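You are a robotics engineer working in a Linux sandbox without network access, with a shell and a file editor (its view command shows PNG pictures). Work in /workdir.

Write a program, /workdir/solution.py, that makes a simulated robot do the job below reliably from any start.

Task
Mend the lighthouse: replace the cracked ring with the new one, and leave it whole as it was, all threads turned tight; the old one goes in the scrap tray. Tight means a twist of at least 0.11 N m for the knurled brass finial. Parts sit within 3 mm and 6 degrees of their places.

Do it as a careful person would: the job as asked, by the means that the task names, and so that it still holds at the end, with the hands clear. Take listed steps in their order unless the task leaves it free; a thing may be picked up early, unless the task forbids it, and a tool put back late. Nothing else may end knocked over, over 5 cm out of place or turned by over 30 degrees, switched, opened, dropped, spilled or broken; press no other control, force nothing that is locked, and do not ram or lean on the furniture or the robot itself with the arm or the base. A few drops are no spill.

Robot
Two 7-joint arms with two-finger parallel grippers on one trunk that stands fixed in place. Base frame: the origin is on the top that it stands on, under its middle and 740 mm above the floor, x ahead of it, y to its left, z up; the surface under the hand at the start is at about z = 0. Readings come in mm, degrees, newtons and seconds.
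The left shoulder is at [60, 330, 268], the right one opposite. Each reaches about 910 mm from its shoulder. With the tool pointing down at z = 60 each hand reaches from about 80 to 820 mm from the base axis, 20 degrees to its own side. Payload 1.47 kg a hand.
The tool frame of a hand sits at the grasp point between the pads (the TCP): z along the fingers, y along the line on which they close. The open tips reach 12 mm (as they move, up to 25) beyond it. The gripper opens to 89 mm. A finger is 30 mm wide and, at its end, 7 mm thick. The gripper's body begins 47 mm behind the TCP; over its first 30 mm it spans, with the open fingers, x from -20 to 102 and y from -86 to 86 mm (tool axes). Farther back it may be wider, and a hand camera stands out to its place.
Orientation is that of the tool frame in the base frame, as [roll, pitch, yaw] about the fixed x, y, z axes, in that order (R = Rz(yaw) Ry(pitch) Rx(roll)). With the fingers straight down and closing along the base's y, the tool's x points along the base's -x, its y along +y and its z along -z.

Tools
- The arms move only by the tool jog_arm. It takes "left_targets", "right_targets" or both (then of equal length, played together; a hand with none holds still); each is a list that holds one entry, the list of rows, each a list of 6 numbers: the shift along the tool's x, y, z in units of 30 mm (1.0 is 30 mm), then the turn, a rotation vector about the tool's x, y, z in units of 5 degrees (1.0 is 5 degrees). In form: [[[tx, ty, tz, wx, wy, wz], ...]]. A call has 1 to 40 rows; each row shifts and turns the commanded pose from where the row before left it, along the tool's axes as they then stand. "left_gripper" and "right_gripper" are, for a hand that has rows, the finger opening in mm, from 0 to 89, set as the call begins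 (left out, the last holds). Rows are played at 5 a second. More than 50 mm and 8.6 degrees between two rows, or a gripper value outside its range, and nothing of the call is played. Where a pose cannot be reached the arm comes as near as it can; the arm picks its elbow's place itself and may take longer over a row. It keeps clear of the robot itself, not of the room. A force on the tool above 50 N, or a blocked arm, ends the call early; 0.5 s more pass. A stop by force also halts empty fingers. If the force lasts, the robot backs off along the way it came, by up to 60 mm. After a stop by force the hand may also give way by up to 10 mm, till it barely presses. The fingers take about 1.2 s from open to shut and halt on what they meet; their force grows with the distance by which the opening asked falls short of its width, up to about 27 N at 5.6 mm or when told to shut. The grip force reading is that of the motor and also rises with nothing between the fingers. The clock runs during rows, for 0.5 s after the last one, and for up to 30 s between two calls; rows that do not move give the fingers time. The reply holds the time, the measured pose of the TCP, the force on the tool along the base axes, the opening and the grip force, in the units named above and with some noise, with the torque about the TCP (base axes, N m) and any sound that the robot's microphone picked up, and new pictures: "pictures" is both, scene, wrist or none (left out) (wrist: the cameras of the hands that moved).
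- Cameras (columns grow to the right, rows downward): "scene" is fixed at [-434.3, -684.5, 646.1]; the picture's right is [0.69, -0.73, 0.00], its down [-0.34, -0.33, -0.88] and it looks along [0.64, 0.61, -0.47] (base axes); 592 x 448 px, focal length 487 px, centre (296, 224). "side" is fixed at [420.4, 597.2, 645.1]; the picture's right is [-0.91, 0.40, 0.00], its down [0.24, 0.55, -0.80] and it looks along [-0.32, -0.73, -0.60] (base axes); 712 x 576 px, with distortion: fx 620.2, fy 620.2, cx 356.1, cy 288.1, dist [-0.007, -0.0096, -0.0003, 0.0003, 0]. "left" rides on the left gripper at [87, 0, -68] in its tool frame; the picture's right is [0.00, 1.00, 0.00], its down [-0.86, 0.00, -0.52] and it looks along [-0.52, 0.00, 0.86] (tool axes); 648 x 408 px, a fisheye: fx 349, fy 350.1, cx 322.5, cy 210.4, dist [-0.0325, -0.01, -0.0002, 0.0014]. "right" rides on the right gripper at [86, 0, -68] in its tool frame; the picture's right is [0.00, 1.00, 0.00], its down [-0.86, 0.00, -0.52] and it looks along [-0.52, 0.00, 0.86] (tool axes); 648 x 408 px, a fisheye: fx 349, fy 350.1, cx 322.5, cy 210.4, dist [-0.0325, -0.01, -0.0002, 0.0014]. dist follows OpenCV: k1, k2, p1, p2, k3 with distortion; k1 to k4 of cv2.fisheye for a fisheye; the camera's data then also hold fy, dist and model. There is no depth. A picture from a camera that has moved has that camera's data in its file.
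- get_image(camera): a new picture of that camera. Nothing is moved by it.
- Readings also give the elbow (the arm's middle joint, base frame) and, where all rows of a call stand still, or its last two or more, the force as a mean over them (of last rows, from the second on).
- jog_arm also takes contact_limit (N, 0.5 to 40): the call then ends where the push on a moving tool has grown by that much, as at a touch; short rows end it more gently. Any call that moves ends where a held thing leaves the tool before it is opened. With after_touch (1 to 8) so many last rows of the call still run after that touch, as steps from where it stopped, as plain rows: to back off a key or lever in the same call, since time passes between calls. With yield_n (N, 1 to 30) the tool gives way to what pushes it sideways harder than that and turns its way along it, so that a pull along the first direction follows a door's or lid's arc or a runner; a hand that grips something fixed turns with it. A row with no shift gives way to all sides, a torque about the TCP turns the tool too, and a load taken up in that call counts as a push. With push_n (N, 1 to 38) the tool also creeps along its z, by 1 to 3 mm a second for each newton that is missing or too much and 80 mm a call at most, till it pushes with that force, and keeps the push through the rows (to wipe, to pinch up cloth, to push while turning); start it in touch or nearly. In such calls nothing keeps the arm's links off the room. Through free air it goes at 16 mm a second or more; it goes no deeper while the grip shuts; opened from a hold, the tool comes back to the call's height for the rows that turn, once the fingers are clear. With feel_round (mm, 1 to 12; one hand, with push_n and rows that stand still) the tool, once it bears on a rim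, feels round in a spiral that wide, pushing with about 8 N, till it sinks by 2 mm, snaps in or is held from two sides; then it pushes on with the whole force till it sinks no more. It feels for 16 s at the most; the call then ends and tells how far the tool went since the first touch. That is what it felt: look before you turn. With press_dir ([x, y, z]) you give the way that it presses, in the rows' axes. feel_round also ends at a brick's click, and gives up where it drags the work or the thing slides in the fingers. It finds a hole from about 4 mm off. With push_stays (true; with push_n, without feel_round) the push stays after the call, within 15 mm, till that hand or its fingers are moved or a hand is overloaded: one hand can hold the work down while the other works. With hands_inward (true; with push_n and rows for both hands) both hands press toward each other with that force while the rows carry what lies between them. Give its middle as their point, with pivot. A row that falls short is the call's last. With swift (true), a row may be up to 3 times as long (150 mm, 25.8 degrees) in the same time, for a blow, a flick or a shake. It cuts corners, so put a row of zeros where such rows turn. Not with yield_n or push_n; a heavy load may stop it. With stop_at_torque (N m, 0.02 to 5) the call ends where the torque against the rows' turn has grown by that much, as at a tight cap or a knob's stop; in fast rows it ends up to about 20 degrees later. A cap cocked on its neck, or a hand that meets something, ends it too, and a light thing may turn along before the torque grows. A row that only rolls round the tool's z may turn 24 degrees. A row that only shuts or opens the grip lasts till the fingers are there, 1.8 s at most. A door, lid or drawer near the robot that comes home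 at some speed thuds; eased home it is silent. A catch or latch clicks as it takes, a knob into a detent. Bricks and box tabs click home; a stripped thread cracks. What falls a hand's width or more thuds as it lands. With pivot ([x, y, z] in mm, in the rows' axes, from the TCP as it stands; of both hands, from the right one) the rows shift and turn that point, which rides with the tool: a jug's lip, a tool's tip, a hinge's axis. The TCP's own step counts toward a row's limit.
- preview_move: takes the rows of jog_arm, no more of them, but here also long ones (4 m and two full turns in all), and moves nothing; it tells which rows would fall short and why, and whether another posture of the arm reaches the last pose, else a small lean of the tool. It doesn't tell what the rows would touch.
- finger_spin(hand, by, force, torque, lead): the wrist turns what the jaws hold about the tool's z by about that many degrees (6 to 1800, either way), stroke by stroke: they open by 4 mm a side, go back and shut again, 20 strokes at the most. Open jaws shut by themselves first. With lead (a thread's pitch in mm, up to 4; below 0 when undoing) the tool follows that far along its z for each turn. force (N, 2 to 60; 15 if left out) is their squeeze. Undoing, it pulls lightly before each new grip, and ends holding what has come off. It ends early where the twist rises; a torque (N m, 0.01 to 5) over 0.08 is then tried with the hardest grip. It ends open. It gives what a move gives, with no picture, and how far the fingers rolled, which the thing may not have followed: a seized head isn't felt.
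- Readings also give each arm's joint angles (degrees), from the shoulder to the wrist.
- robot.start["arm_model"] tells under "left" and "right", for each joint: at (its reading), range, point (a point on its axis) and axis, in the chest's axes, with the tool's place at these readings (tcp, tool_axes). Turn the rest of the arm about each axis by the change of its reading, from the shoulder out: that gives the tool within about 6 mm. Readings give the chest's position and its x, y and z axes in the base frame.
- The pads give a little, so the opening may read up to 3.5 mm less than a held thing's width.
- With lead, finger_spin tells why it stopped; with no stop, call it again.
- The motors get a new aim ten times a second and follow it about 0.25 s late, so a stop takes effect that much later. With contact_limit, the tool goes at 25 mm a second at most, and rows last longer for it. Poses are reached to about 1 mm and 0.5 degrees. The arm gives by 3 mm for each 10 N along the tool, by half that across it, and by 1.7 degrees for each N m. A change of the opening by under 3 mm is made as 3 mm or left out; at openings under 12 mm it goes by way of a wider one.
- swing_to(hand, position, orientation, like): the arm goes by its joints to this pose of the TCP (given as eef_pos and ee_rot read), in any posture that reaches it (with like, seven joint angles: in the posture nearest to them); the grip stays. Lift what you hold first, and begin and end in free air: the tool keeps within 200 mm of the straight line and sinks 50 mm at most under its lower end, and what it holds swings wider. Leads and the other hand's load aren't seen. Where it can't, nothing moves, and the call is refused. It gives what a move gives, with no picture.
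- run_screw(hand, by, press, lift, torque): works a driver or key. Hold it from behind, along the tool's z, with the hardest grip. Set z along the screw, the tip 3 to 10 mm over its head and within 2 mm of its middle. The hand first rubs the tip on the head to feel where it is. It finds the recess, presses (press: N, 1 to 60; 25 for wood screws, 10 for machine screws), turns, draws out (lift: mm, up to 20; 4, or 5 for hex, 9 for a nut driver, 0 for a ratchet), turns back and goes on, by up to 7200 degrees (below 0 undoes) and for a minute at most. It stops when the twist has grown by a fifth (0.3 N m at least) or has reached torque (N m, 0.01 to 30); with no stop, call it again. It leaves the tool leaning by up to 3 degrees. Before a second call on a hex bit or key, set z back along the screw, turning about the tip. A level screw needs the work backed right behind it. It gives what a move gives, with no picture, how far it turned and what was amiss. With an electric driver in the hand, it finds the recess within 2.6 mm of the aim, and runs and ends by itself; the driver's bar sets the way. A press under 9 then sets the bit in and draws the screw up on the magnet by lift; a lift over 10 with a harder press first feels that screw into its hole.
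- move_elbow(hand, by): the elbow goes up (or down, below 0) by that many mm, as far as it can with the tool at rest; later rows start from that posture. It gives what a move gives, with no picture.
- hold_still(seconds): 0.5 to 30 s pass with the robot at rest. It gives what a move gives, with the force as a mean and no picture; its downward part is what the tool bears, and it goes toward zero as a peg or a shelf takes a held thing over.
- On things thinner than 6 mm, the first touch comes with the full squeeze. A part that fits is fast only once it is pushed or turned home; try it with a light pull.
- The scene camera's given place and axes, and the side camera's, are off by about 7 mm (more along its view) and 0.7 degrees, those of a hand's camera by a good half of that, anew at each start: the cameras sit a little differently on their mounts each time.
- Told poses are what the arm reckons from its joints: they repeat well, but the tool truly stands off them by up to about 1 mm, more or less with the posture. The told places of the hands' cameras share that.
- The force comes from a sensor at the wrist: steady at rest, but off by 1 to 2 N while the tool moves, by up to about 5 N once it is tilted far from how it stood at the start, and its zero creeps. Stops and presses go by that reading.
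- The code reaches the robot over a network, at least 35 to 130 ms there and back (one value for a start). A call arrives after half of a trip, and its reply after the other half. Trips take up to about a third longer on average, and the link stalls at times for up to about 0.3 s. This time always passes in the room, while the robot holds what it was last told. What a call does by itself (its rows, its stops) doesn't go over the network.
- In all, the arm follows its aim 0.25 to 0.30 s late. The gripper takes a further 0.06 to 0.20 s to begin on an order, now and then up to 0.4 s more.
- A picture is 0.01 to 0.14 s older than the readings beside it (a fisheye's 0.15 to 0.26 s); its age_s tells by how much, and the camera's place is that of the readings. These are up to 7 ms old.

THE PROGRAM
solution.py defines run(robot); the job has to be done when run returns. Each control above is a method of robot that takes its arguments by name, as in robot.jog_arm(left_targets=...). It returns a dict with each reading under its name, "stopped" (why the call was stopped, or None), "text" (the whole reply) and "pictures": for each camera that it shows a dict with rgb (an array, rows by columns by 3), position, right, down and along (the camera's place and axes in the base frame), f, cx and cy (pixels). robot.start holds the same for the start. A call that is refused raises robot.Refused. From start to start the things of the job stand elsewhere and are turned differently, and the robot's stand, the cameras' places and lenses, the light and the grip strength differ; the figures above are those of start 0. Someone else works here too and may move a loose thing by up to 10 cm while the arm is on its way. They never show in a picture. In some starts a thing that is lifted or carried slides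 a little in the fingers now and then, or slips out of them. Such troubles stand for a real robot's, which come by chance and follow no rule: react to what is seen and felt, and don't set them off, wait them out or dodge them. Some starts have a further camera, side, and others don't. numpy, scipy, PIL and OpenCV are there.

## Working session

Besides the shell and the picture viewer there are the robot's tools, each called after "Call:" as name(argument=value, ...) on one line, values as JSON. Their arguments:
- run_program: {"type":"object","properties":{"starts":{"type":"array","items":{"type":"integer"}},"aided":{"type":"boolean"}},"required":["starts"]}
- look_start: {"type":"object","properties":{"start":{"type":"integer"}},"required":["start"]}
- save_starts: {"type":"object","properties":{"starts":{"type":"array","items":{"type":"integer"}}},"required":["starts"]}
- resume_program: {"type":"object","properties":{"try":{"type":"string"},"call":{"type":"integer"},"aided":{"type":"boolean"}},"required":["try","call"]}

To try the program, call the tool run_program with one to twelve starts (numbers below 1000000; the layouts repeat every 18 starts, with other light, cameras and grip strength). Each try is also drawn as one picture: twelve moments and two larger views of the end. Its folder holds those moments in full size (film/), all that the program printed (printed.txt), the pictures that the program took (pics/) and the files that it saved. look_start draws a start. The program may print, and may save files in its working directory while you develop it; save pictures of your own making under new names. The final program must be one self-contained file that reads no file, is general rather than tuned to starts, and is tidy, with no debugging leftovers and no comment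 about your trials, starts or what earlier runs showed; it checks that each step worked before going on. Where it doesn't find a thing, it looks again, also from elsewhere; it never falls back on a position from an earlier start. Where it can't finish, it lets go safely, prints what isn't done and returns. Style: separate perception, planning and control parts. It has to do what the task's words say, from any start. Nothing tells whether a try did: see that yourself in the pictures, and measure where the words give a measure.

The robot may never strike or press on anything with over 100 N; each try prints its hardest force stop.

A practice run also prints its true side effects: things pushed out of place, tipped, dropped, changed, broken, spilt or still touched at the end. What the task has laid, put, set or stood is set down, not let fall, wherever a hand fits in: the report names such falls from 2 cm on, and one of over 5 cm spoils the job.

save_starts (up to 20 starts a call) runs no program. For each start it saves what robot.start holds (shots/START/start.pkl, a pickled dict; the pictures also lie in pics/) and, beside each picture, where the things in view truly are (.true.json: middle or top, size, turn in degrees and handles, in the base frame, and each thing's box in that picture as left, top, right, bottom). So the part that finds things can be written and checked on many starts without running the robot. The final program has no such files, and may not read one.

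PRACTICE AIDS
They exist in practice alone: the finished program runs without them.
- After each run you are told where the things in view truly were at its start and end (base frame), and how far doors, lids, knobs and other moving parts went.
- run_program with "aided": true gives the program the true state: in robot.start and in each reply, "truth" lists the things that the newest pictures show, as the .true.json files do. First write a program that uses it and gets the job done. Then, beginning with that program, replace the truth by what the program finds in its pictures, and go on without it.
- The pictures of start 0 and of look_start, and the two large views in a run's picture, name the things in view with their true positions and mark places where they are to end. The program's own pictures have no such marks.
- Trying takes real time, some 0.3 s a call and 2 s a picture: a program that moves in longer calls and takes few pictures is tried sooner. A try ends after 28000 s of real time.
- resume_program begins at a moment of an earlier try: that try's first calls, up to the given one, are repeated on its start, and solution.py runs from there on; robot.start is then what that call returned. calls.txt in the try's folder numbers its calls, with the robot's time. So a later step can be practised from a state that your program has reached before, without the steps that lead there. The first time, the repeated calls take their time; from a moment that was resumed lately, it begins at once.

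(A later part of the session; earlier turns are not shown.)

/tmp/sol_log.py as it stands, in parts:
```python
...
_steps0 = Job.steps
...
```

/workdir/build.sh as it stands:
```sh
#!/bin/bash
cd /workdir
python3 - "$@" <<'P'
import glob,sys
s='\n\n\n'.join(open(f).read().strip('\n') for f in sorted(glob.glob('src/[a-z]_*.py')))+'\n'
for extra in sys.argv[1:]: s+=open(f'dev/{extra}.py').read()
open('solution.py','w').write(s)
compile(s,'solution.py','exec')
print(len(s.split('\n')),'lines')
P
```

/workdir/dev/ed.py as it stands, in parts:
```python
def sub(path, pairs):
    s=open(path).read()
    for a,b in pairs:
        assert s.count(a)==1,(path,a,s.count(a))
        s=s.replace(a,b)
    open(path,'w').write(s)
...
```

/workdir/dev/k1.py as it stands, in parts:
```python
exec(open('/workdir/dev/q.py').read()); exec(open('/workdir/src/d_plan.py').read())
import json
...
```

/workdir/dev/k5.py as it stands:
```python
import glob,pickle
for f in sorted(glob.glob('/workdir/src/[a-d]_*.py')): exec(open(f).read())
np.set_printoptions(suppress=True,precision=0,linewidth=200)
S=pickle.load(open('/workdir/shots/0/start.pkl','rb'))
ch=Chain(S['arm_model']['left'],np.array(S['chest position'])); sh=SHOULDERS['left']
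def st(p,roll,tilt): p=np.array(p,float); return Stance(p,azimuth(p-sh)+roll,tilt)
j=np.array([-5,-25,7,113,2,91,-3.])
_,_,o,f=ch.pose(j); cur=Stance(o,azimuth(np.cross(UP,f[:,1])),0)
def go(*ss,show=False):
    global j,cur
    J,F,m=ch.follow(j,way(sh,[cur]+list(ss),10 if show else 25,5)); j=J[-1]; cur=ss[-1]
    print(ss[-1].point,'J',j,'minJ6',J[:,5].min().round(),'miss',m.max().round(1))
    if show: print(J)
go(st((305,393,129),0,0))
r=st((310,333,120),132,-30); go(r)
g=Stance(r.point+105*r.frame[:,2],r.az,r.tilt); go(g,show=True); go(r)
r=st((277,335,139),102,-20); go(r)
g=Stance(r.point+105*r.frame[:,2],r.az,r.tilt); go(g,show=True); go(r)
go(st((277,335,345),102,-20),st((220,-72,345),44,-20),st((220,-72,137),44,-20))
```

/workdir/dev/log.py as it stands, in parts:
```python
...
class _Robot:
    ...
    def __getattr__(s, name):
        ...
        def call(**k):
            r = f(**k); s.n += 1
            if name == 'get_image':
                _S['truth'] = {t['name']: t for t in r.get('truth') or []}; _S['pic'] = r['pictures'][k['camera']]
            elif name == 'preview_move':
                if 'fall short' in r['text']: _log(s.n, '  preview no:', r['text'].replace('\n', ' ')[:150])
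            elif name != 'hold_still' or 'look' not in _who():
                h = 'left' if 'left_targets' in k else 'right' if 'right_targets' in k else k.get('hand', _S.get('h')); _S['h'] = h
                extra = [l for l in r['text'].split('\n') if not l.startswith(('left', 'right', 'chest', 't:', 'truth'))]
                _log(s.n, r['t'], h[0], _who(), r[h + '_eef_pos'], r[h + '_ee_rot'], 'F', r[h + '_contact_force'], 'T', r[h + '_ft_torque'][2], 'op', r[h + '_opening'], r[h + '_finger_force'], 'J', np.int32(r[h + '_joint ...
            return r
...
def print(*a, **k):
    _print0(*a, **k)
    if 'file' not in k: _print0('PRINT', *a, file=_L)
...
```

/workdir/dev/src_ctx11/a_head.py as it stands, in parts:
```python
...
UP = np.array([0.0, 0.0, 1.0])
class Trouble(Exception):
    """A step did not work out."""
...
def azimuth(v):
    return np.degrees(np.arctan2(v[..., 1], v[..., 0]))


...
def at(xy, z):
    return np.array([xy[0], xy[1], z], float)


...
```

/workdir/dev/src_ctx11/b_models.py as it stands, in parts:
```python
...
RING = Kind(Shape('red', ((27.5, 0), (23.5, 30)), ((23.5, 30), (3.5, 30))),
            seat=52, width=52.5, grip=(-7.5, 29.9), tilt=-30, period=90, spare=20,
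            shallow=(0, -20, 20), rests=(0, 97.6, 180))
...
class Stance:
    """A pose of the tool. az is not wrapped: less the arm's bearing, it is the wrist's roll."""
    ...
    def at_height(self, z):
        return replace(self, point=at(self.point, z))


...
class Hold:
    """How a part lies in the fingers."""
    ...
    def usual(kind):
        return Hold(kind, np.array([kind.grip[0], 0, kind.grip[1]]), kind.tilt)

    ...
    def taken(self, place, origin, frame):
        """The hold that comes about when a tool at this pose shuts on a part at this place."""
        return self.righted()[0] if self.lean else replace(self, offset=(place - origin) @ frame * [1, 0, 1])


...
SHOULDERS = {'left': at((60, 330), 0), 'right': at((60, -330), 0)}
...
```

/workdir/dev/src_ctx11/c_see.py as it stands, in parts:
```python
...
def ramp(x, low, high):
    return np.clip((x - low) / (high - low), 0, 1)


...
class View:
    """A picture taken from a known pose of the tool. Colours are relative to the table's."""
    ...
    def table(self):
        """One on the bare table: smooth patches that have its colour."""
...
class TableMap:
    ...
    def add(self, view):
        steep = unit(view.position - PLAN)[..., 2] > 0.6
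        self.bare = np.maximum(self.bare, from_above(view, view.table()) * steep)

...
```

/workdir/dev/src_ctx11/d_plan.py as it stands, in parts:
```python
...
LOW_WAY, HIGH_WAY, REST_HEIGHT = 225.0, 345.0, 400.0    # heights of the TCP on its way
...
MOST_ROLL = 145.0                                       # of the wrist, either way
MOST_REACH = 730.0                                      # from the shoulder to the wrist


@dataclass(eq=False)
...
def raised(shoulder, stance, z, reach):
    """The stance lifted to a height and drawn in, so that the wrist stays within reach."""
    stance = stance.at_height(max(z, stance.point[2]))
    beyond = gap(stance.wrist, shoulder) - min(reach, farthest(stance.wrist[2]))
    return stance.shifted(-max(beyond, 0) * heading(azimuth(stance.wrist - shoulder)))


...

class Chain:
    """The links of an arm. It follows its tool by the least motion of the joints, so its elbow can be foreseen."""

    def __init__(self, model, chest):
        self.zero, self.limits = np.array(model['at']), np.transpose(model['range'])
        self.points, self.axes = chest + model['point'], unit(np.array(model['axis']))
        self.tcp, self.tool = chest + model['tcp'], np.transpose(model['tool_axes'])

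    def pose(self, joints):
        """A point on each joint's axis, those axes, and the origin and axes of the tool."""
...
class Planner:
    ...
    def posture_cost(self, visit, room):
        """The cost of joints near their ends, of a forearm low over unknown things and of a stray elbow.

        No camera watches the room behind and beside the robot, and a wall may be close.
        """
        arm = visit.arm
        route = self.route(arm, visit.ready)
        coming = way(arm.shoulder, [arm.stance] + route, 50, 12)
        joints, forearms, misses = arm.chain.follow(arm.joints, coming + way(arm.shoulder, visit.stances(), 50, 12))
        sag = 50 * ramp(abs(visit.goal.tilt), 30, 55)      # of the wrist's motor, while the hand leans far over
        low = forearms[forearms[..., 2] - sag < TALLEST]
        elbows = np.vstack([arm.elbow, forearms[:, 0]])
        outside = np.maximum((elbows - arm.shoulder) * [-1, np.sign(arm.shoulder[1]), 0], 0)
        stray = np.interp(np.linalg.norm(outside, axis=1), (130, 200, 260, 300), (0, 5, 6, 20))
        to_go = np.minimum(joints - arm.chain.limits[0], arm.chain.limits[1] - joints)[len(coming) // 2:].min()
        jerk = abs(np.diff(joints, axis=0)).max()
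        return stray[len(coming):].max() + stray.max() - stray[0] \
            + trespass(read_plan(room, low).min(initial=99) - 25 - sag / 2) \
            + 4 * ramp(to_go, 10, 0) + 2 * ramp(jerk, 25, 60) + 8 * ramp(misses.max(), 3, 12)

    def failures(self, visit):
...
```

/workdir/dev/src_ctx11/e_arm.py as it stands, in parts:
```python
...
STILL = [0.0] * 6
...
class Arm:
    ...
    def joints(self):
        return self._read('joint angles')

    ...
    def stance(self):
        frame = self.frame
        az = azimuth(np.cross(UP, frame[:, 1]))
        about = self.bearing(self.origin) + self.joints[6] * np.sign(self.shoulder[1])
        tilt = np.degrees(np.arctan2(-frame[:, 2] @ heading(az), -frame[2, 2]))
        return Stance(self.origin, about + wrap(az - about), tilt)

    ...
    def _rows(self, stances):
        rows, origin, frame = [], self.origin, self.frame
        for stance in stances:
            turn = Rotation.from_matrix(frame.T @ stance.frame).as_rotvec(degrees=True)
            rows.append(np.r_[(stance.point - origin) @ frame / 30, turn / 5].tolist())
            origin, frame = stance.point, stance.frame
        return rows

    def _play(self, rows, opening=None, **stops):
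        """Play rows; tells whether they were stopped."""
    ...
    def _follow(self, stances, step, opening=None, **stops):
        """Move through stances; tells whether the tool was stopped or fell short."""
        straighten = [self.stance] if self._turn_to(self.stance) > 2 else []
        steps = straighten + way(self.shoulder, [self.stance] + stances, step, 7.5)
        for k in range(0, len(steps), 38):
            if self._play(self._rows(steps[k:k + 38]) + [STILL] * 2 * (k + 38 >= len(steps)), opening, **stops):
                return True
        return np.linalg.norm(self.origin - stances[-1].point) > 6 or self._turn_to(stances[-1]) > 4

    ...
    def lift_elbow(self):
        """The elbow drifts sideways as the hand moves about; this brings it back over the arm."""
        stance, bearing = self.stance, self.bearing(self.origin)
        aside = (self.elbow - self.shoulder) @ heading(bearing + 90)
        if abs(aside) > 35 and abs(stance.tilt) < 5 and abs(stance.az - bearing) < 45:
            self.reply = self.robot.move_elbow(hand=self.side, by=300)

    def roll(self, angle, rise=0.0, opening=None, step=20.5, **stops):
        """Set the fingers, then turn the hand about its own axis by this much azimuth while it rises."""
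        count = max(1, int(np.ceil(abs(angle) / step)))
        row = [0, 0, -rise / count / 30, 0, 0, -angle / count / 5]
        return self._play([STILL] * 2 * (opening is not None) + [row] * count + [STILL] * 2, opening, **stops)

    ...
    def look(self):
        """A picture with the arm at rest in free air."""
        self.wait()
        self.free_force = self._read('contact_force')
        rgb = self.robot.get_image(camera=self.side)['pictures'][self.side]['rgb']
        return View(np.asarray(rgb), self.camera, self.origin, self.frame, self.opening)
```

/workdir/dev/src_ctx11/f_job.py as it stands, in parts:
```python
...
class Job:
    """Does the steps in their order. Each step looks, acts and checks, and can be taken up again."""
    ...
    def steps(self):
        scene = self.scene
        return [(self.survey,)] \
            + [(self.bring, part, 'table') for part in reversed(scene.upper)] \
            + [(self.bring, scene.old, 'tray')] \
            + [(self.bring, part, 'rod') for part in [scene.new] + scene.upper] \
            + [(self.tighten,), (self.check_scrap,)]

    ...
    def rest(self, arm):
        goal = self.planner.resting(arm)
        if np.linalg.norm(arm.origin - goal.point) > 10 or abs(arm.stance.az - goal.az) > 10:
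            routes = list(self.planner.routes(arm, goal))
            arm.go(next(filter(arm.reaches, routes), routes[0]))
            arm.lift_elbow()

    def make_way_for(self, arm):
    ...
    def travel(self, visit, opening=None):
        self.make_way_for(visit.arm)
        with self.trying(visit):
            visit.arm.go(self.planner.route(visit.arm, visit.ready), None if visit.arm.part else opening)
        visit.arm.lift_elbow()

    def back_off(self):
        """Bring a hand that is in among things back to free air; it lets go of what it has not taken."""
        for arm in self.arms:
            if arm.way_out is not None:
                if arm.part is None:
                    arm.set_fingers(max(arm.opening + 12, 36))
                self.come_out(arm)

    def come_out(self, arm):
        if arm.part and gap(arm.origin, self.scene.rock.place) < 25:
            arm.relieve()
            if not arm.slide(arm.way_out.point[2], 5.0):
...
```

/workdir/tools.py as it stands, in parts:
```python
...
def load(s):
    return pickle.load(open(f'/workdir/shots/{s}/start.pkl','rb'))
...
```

```bash
cd /workdir && cat > solution.py <<'P'
def run(robot):
    def extra(r): return [l for l in r['text'].split('\n') if not l.startswith(('left_', 'right_', 'chest'))]
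    print(extra(robot.start))
    r = robot.hold_still(seconds=0.5); print(extra(r), r['left_joint angles'], r['right_joint angles'])
    r = robot.jog_arm(left_targets=[[[0.0]*6]]); print(extra(r))
P
grep -l "hardest press" runs/*/log.txt runs/*/printed.txt | head
```

```text
runs/055_start222/printed.txt
```

Call:
resume_program(try="053_start222", call=371)

```text
start 222: the program ran to its end; ended at 679 s after 2 calls; force stops 0; side effects: none; picture: runs/056_start222/film.png
truly, at the start (base frame, mm): new ring middle [270.0, 378.0, 15.0], turned 126.0 degrees; railed gallery middle [240.0, 250.0, 92.0], turned -90.0 degrees; lighthouse lantern middle [240.0, 250.0, 103.0], turned -90.0 degrees; lighthouse roof middle [240.0, 250.0, 127.0], turned -90.0 degrees; knurled brass finial middle [240.0, 250.0, 148.0], turned -90.0 degrees; cracked ring middle [240.0, 250.0, 67.0], turned -90.0 degrees; mayak scrap top [210.0, 540.0, 4.0], turned -85.0 degrees; leaflet middle [467.0, -3.0, 133.0], turned -78.0 degrees; scrap tray middle [210.0, 540.0, 13.0], turned -85.0 degrees; glue bottle middle [645.0, 650.0, 60.0], turned -90.0 degrees; lighthouse rock middle [240.0, 250.0, 73.0], turned -90.0 degrees
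truly, at the end (base frame, mm): new ring middle [239.0, 250.0, 67.0], turned 98.0 degrees; railed gallery middle [540.0, 310.0, 10.0], turned -98.0 degrees; lighthouse lantern middle [400.0, 509.0, 14.0], turned -71.0 degrees; lighthouse roof middle [200.0, 28.0, 10.0], turned -161.0 degrees; knurled brass finial middle [421.0, 370.0, 11.0], turned -168.0 degrees; cracked ring middle [210.0, 540.0, 19.0], turned 109.0 degrees; mayak scrap top [210.0, 540.0, 4.0], turned -85.0 degrees; lighthouse rock middle [240.0, 250.0, 73.0], turned -90.0 degrees; leaflet middle [464.0, -1.0, 133.0], turned -80.0 degrees; scrap tray middle [210.0, 540.0, 13.0], turned -85.0 degrees
['taken']
['t: 678.0', 'hardest press of base, trunk or arm so far: 57 N', 'stops so far: 1'] [60.0, -8.7, -0.4, 141.5, 155.6, -68.9, -37.8] [-21.4, -25.7, 11.7, 112.6, 5.1, 92.5, -5.8]
['t: 678.8', "left joints allow a turn about the tool's z of: [140.0, -220.0]", 'hardest press of base, trunk or arm so far: 57 N', 'stops so far: 1']
```

```bash
cd /workdir && cp solution.py dev/e_text.py && ./build.sh && cat > dev/q67.py <<'P'
import cv2,numpy as np,sys
D='/workdir/runs/053_start222/pics/'
ims=[]
for n in ('238_right','254_left','265_left','289_left','346_left','366_left'):
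    im=cv2.resize(cv2.imread(D+n+'.png'),(432,272),interpolation=cv2.INTER_AREA); cv2.putText(im,n,(4,16),0,0.55,(0,0,255),2); ims.append(im)
cv2.imwrite('/workdir/v/q67.png',np.vstack([np.hstack(ims[:3]),np.hstack(ims[3:])]))
P
python3 dev/q67.py
```

```text
2021 lines
```

```bash
cd /workdir && sed -n '281,285p' runs/053_start222/calls.txt | tr '\n' ';'; cat > solution.py <<'P'
def run(robot):
    def extra(r): return [l for l in r['text'].split('\n') if not l.startswith(('left_', 'right_', 'chest'))]
    r = robot.start
    print(extra(r), r['left_eef_pos'], r['left_ee_rot'], r['left_joint angles'], r['left_elbow'], r['left_contact_force'])
    robot.get_image(camera='side'); robot.get_image(camera='scene')
P
cp solution.py dev/e_text.py
```

```text
281 528.1 s get_image;282 529.7 s jog_arm;283 531.1 s jog_arm;284 532.3 s jog_arm;285 537.2 s preview_move;
```

Call:
resume_program(try="053_start222", call=283)

```text
start 222: the program ran to its end; ended at 531 s after 2 calls; force stops 0; side effects: mayak leaflet is still touched; picture: runs/057_start222/film.png
truly, at the start (base frame, mm): new ring middle [270.0, 378.0, 15.0], turned 126.0 degrees; railed gallery middle [240.0, 250.0, 92.0], turned -90.0 degrees; lighthouse lantern middle [240.0, 250.0, 103.0], turned -90.0 degrees; lighthouse roof middle [240.0, 250.0, 127.0], turned -90.0 degrees; knurled brass finial middle [240.0, 250.0, 148.0], turned -90.0 degrees; cracked ring middle [240.0, 250.0, 67.0], turned -90.0 degrees; mayak scrap top [210.0, 540.0, 4.0], turned -85.0 degrees; leaflet middle [467.0, -3.0, 133.0], turned -78.0 degrees; scrap tray middle [210.0, 540.0, 13.0], turned -85.0 degrees; glue bottle middle [645.0, 650.0, 60.0], turned -90.0 degrees; lighthouse rock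 middle [240.0, 250.0, 73.0], turned -90.0 degrees
truly, at the end (base frame, mm): new ring middle [270.0, 378.0, 15.0], turned 126.0 degrees; railed gallery middle [540.0, 310.0, 10.0], turned -98.0 degrees; lighthouse lantern middle [400.0, 509.0, 14.0], turned -71.0 degrees; lighthouse roof middle [200.0, 28.0, 10.0], turned -161.0 degrees; knurled brass finial middle [421.0, 370.0, 11.0], turned -168.0 degrees; cracked ring middle [210.0, 540.0, 19.0], turned 109.0 degrees; mayak scrap top [210.0, 540.0, 4.0], turned -85.0 degrees; lighthouse rock middle [240.0, 250.0, 73.0], turned -90.0 degrees; scrap tray middle [210.0, 540.0, 13.0], turned -85.0 degrees; leaflet middle [464.0, -1.0, 133.0], turned -80.0 degrees
['t: 531.1', "left joints allow a turn about the tool's z of: [160.0, -210.0]", 'the left forearm leant on something, up to 12 N', 'hardest press of base, trunk or arm so far: 57 N', 'stops so far: 1'] [318.3, 335.6, 112.3] [179.2, -28.2, 132.9] [33.0, 20.7, -20.7, 123.8, 169.4, -60.2, -28.0] [194.9, 263.8, 524.9] [0.4, 0.4, 0.1]
```

```bash
cd /workdir && ./build.sh && R=$(ls runs | tail -1) && python3 - "$R" <<'P'
import cv2,numpy as np,glob,sys
D=f'/workdir/runs/{sys.argv[1]}/pics/'
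a=cv2.imread(sorted(glob.glob(D+'*_side.png'))[-1]); b=cv2.imread(sorted(glob.glob(D+'*_scene.png'))[-1])
a=cv2.resize(a,None,fx=448/a.shape[0],fy=448/a.shape[0]); b=cv2.resize(b,None,fx=448/b.shape[0],fy=448/b.shape[0])
cv2.imwrite('/workdir/v/q68.png',np.hstack([a[:448],b[:448]]))
P
```

```text
2021 lines
```

View /workdir/v/q68.png

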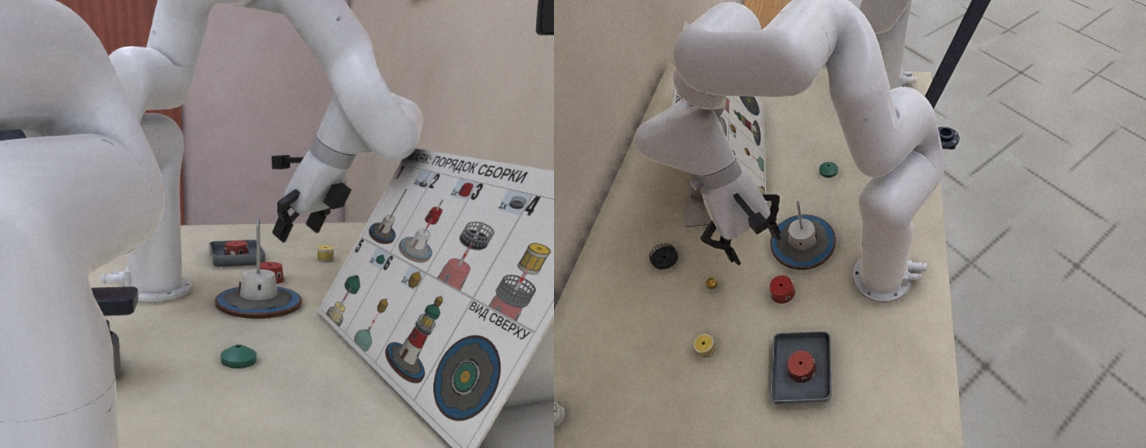

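```bash
cd /workdir && cat > /tmp/ed2.py <<'P'
exec(open('/workdir/dev/ed.py').read())
sub('/workdir/src/d_plan.py',[
('''MOST_REACH = 730.0                                      # from the shoulder to the wrist
''','''MOST_REACH = 730.0                                      # from the shoulder to the wrist
USUAL_JOINTS = [0, -25, 0, 113, 0, 90, 0]               # of an arm at rest
'''),
('''class Chain:''','''def flipped(joints):
    """Whether a wrist has turned inside out, as it may on a way that leads it close by straight."""
    return abs(joints[4]) > 110 and joints[5] < -20


class Chain:'''),
('''            + 4 * ramp(to_go, 10, 0) + 2 * ramp(jerk, 25, 60) + 8 * ramp(misses.max(), 3, 12)
''','''            + 4 * ramp(to_go, 10, 0) + 2 * ramp(jerk, 25, 60) + 8 * ramp(misses.max(), 3, 12) + 6 * flipped(joints[-1])
'''),
])
sub('/workdir/src/e_arm.py',[
('''        """Move through stances; tells whether the tool was stopped or fell short."""
''','''        """Move through stances; tells whether the tool was stopped or fell short, or the arm leant on something."""
'''),
('''            if self._play(self._rows(steps[k:k + 38]) + [STILL] * 2 * (k + 38 >= len(steps)), opening, **stops):
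                return True
''','''            rows = self._rows(steps[k:k + 38]) + [STILL] * 2 * (k + 38 >= len(steps))
            if self._play(rows, opening, **stops) or 'leant on' in self.reply['text']:
                return True
'''),
('''    def roll(self, angle,''','''    def swing(self, goal):
        """Go high up, and from there by the joints into the usual posture at a stance."""
        self.go([raised(self.shoulder, self.stance, HIGH_WAY, 420)])
        angles = Rotation.from_matrix(goal.frame).as_euler('xyz', degrees=True)
        self.reply = self.robot.swing_to(hand=self.side, position=goal.point.tolist(), orientation=angles.tolist(),
                                         like=USUAL_JOINTS)
        self.lift_elbow()

    def roll(self, angle,'''),
])
sub('/workdir/src/f_job.py',[
('''        if np.linalg.norm(arm.origin - goal.point) > 10 or abs(arm.stance.az - goal.az) > 10:
            routes = list(self.planner.routes(arm, goal))
            arm.go(next(filter(arm.reaches, routes), routes[0]))
            arm.lift_elbow()
''','''        away = np.linalg.norm(arm.origin - goal.point) > 10 or abs(arm.stance.az - goal.az) > 10
        if away and not flipped(arm.joints):
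            routes = list(self.planner.routes(arm, goal))
            arm.go(next(filter(arm.reaches, routes), routes[0]))
            arm.lift_elbow()
        if flipped(arm.joints):
            arm.swing(goal)
'''),
('''        visit.arm.lift_elbow()

    def back_off(self):
        """Bring a hand that is in among things back to free air; it lets go of what it has not taken."""
''','''        if flipped(visit.arm.joints):
            raise Trouble(f'the {visit.arm.side} wrist has turned inside out')
        visit.arm.lift_elbow()

    def back_off(self):
        """Bring a hand that is in among things back to free air; it lets go of what it has not taken."""
'''),
('''                self.come_out(arm)

    def come_out''','''                self.come_out(arm)
            if flipped(arm.joints):
                self.rest(arm)

    def come_out'''),
])
sub('/workdir/dev/log.py',[("if 'sound' in e or","if 'leant' in e or ('hardest' in e and e != _S.get('hp') and not _S.update(hp=e)) or 'sound' in e or")])
P
python3 /tmp/ed2.py && ./build.sh && awk 'length>120' src/*.py; cat >> dev/k5.py <<'P'
print('---- route to the tray')
for z in (None,200,225,245,345):
    j=np.array([-5,-25,7,113,2,91,-3.]); _,_,o,f=ch.pose(j); cur=Stance(o,azimuth(np.cross(UP,f[:,1])),0)
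    import io,contextlib
    with contextlib.redirect_stdout(io.StringIO()): go(st((195,-76,119),-75,0))
    r=st((191,-4,119),11,-30); go(r); e=st((246,494,125),84,-30)
    go(*([r.at_height(z),e.at_height(z)] if z else []),e); print(z,flipped(j))
P
python3 dev/k5.py | sed -n '/----/,$p'
```

```text
2043 lines
---- route to the tray
[191.  -4. 119.] J [ 40. -25.  48. 169.  56.   4. -23.] minJ6 4.0 miss 0.0
[246. 494. 125.] J [-78. -64.  69. 165.  32.  59.  76.] minJ6 5.0 miss 0.0
None False
[191.  -4. 119.] J [ 40. -25.  48. 169.  56.   4. -23.] minJ6 4.0 miss 0.0
[246. 494. 125.] J [-75. -59.  66. 166.  26.  56.  81.] minJ6 12.0 miss 0.1
200 False
[191.  -4. 119.] J [ 40. -25.  48. 169.  56.   4. -23.] minJ6 4.0 miss 0.0
[246. 494. 125.] J [-74. -57.  64. 166.  24.  56.  82.] minJ6 13.0 miss 0.1
225 False
[191.  -4. 119.] J [ 40. -25.  48. 169.  56.   4. -23.] minJ6 4.0 miss 0.0
[246. 494. 125.] J [-74. -56.  63. 166.  22.  55.  84.] minJ6 13.0 miss 0.1
245 False
[191.  -4. 119.] J [ 40. -25.  48. 169.  56.   4. -23.] minJ6 4.0 miss 0.0
[246. 494. 125.] J [-68. -49.  56. 167.  12.  53.  92.] minJ6 13.0 miss 0.1
345 False
```

```bash
cd /workdir && cat > dev/e222c.py <<'P'

RESUME = ('', 0)
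def _steps(self):
    sc = self.scene; L = self.arms[0]
    print('joints', L.joints)
    sc.rock.where, sc.rock.place = 'table', at((240, 250), 0)
    sc.tray.where, sc.tray.place, sc.tray.yaw = 'table', at((210, 540), 0), -85
    sc.new.where, sc.new.place = 'table', at((270, 378), 0)
    for p, xy, t in zip(sc.upper, ((540, 310), (400, 509), (200, 28), (421, 370)), (-8, 19, -71, 0)): p.where, p.place, p.twist = 'table', at(xy, 0), t
    sc.old.where = 'hand'; L.part, L.hold = sc.old, Hold.usual(RING); self.window_yaw = 0.0
    for n in (16, 21, 27, 32, 37, 43, 52, 57, 61, 265, 270):
        try:
            import json; D = '/workdir/runs/053_start222/pics/'; j = json.load(open(D + f'{n:03d}_left.json'))
        except OSError: continue
        A = np.array([j[k] for k in ('right', 'down', 'along')]); fr = Rotation.from_matrix(np.linalg.solve(A, L.camera.told_axes)).as_matrix()
        sc.table.add(View(cv2.imread(D + f'{n:03d}_left.png')[:, :, ::-1].copy(), L.camera, np.array(j['position']) - fr @ L.camera.told_place, fr, 89))
    self.look(self.arms[1])
    return _steps0(self)[5:]
Job.steps = _steps
P
./build.sh log e222c; ls runs/053_start222/pics/*_left.png | head -14 | xargs -n1 basename | tr '\n' ' '
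```

```text
2164 lines
000_left.png 008_left.png 016_left.png 021_left.png 026_left.png 032_left.png 041_left.png 046_left.png 050_left.png 054_left.png 059_left.png 063_left.png 112_left.png 120_left.png 
```

Call:
resume_program(try="053_start222", call=259, aided=true)

```text
start 222: the program ran to its end; ended at 525 s after 53 calls; force stops 0; side effects: mayak old is still touched; picture: runs/058_start222/film.png
truly, at the start (base frame, mm): new ring middle [270.0, 378.0, 15.0], turned 126.0 degrees; railed gallery middle [240.0, 250.0, 92.0], turned -90.0 degrees; lighthouse lantern middle [240.0, 250.0, 103.0], turned -90.0 degrees; lighthouse roof middle [240.0, 250.0, 127.0], turned -90.0 degrees; knurled brass finial middle [240.0, 250.0, 148.0], turned -90.0 degrees; cracked ring middle [240.0, 250.0, 67.0], turned -90.0 degrees; mayak scrap top [210.0, 540.0, 4.0], turned -85.0 degrees; leaflet middle [467.0, -3.0, 133.0], turned -78.0 degrees; scrap tray middle [210.0, 540.0, 13.0], turned -85.0 degrees; glue bottle middle [645.0, 650.0, 60.0], turned -90.0 degrees; lighthouse rock middle [240.0, 250.0, 73.0], turned -90.0 degrees
truly, at the end (base frame, mm): new ring middle [270.0, 378.0, 15.0], turned 126.0 degrees; railed gallery middle [540.0, 310.0, 10.0], turned -98.0 degrees; lighthouse lantern middle [400.0, 509.0, 14.0], turned -71.0 degrees; lighthouse roof middle [200.0, 28.0, 10.0], turned -161.0 degrees; knurled brass finial middle [421.0, 370.0, 11.0], turned -168.0 degrees; cracked ring middle [240.0, 505.0, 326.0], turned 109.0 degrees; mayak scrap top [210.0, 540.0, 4.0], turned -85.0 degrees; scrap tray middle [210.0, 540.0, 13.0], turned -85.0 degrees; lighthouse rock middle [240.0, 250.0, 73.0], turned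 -90.0 degrees
joints [  9.1   5.7 -18.1 141.7 147.4 -51.8 -39.6]
Trying again: it found no way there; nothing moved.
Trying again: it found no way there; nothing moved.
Trying again: it found no way there; nothing moved.
Trying again: it found no way there; nothing moved.
Trying again: it found no way there; nothing moved.
Trying again: it found no way there; nothing moved.
Trying again: it found no way there; nothing moved.
Trying again: it found no way there; nothing moved.
Giving up: a step failed too often.
Trying again: it found no way there; nothing moved.
Trying again: it found no way there; nothing moved.
Trying again: it found no way there; nothing moved.
Trying again: it found no way there; nothing moved.
Trying again: it found no way there; nothing moved.
Trying again: it found no way there; nothing moved.
Trying again: it found no way there; nothing moved.
Trying again: it found no way there; nothing moved.
The left hand could not be brought to rest: a step failed too often.
Trying again: it found no way there; nothing moved.
Trying again: it found no way there; nothing moved.
Trying again: it found no way there; nothing moved.
Trying again: it found no way there; nothing moved.
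Trying again: it found no way there; nothing moved.
Trying again: it found no way there; nothing moved.
Trying again: it found no way there; nothing moved.
Trying again: it found no way there; nothing moved.
The right hand could not be brought to rest: a step failed too often.
Not done: the cracked ring is not in the scrap tray; the new ring is not on the lighthouse; the gallery is not on the lighthouse; the lantern is not on the lighthouse; the roof is not on the lighthouse; the finial is not on the lighthouse; the finial has not been tightened.
calls 26 pics 1 real 42
```

```bash
cd /workdir && ./build.sh && R=$(ls runs | tail -1) && echo $R && head -14 runs/$R/log.txt | cut -c1-230; grep -n "leant\|hardest" runs/$R/log.txt | cut -c1-300
```

```text
2043 lines
058_start222
PRINT joints [  9.1   5.7 -18.1 141.7 147.4 -51.8 -39.6]
PIC 0 look
3 495.2 l go<swing [247.1, 495.3, 345.3] [179.9, -30.0, 124.8] F [0.2, 0.5, -1.3] T 0.03 op 50.0 22.5 J [8, -13, -18, 119, 149, -88, -58] E [-15, 19] 
PRINT Trying again: it found no way there; nothing moved.
4 496.5 l go<swing [247.1, 495.3, 345.1] [179.9, -30.0, 124.8] F [0.2, 0.3, -1.1] T 0.01 op 50.0 22.5 J [8, -13, -18, 119, 149, -88, -58] E [-15, 19] 
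PRINT Trying again: it found no way there; nothing moved.
5 497.8 l go<swing [247.1, 495.3, 345.1] [179.9, -30.0, 124.8] F [0.5, 0.1, -1.3] T 0.02 op 50.0 22.1 J [8, -13, -18, 119, 149, -88, -58] E [-15, 19] 
PRINT Trying again: it found no way there; nothing moved.
6 499.0 l go<swing [247.1, 495.3, 345.1] [179.9, -30.0, 124.8] F [-0.1, 0.4, -1.1] T 0.0 op 50.0 22.1 J [8, -13, -18, 119, 149, -88, -58] E [-15, 19] 
PRINT Trying again: it found no way there; nothing moved.
7 500.3 l go<swing [247.1, 495.3, 345.1] [179.9, -30.0, 124.8] F [0.3, 0.4, -1.3] T 0.03 op 50.0 22.1 J [8, -13, -18, 119, 149, -88, -58] E [-15, 19] 
PRINT Trying again: it found no way there; nothing moved.
8 501.6 l go<swing [247.1, 495.3, 345.1] [179.9, -30.0, 124.8] F [0.3, 0.2, -0.9] T 0.01 op 50.0 21.8 J [8, -13, -18, 119, 149, -88, -58] E [-15, 19] 
PRINT Trying again: it found no way there; nothing moved.
```

```bash
cd /workdir && cat > dev/k6.py <<'P'
import glob,pickle
from types import SimpleNamespace as NS
for f in sorted(glob.glob('/workdir/src/[a-d]_*.py')): exec(open(f).read())
np.set_printoptions(suppress=True,precision=0,linewidth=200)
S=pickle.load(open('/workdir/shots/0/start.pkl','rb'))
ch=Chain(S['arm_model']['left'],np.array(S['chest position'])); sh=SHOULDERS['left']
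a=np.array([109,-19,-92,84,161,-95,-159.]); b=np.array([76,-49,-45,110,-34,106,37.])
P=np.array([ch.pose(j)[2] for j in np.linspace(a,b,21)]); print('direct swing deviation',np.linalg.norm(P-P[0],axis=1).max())
for j in ([0,-25,0,113,0,90,0],[0,-25,0,113,0,0,0],[0,-25,0,135,0,0,0],[0,-40,0,140,0,0,0],[0,-40,0,150,0,0,0],[0,-40,0,150,0,-30,0],[0,-40,0,150,0,30,0],[0,-30,0,140,0,0,0],[0,-30,0,140,0,30,0],[0,-30,0,140,0,-30,0],[0,-30,0,140,90,-30,-90],[0,-30,0,140,180,-30,-180]):
    p,ax,o,f=ch.pose(np.array(j,float)); print(j,'elbow',p[3]-sh,'wrist',p[5]-sh,'tcp',o-sh,'axis',f[:,2]*100)
P
python3 dev/k6.py
```

```text
direct swing deviation 380.5800740527685
[0, -25, 0, 113, 0, 90, 0] elbow [-76.  -0. 555.] wrist [263.  -0. 645.] tcp [348.  -0. 401.] axis [   3.    0. -100.]
[0, -25, 0, 113, 0, 0, 0] elbow [-76.  -0. 555.] wrist [263.  -0. 645.] tcp [507.  -0. 729.] axis [100.   0.   3.]
[0, -25, 0, 135, 0, 0, 0] elbow [-76.  -0. 555.] wrist [272.  -0. 511.] tcp [530.  -0. 498.] axis [ 94.   0. -34.]
[0, -40, 0, 140, 0, 0, 0] elbow [-148.   -0.  526.] wrist [203.  -0. 543.] tcp [459.  -0. 575.] axis [ 98.   0. -17.]
[0, -40, 0, 150, 0, 0, 0] elbow [-148.   -0.  526.] wrist [200.  -0. 482.] tcp [458.  -0. 468.] axis [ 94.   0. -34.]
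[0, -40, 0, 150, 0, -30, 0] elbow [-148.   -0.  526.] wrist [200.  -0. 482.] tcp [430.  -0. 599.] axis [98.  0. 17.]
[0, -40, 0, 150, 0, 30, 0] elbow [-148.   -0.  526.] wrist [200.  -0. 482.] tcp [417.  -0. 341.] axis [ 64.   0. -77.]
[0, -30, 0, 140, 0, 0, 0] elbow [-101.   -0.  548.] wrist [247.  -0. 503.] tcp [505.  -0. 490.] axis [ 94.   0. -34.]
[0, -30, 0, 140, 0, 30, 0] elbow [-101.   -0.  548.] wrist [247.  -0. 503.] tcp [464.  -0. 363.] axis [ 64.   0. -77.]
[0, -30, 0, 140, 0, -30, 0] elbow [-101.   -0.  548.] wrist [247.  -0. 503.] tcp [477.  -0. 621.] axis [98.  0. 17.]
[0, -30, 0, 140, 90, -30, -90] elbow [-101.   -0.  548.] wrist [247.  -0. 503.] tcp [412. 189. 443.] axis [ 81.  50. -30.]
[0, -30, 0, 140, 180, -30, -180] elbow [-101.   -0.  548.] wrist [247.  -0. 503.] tcp [348.   0. 265.] axis [ 64.   0. -77.]
```

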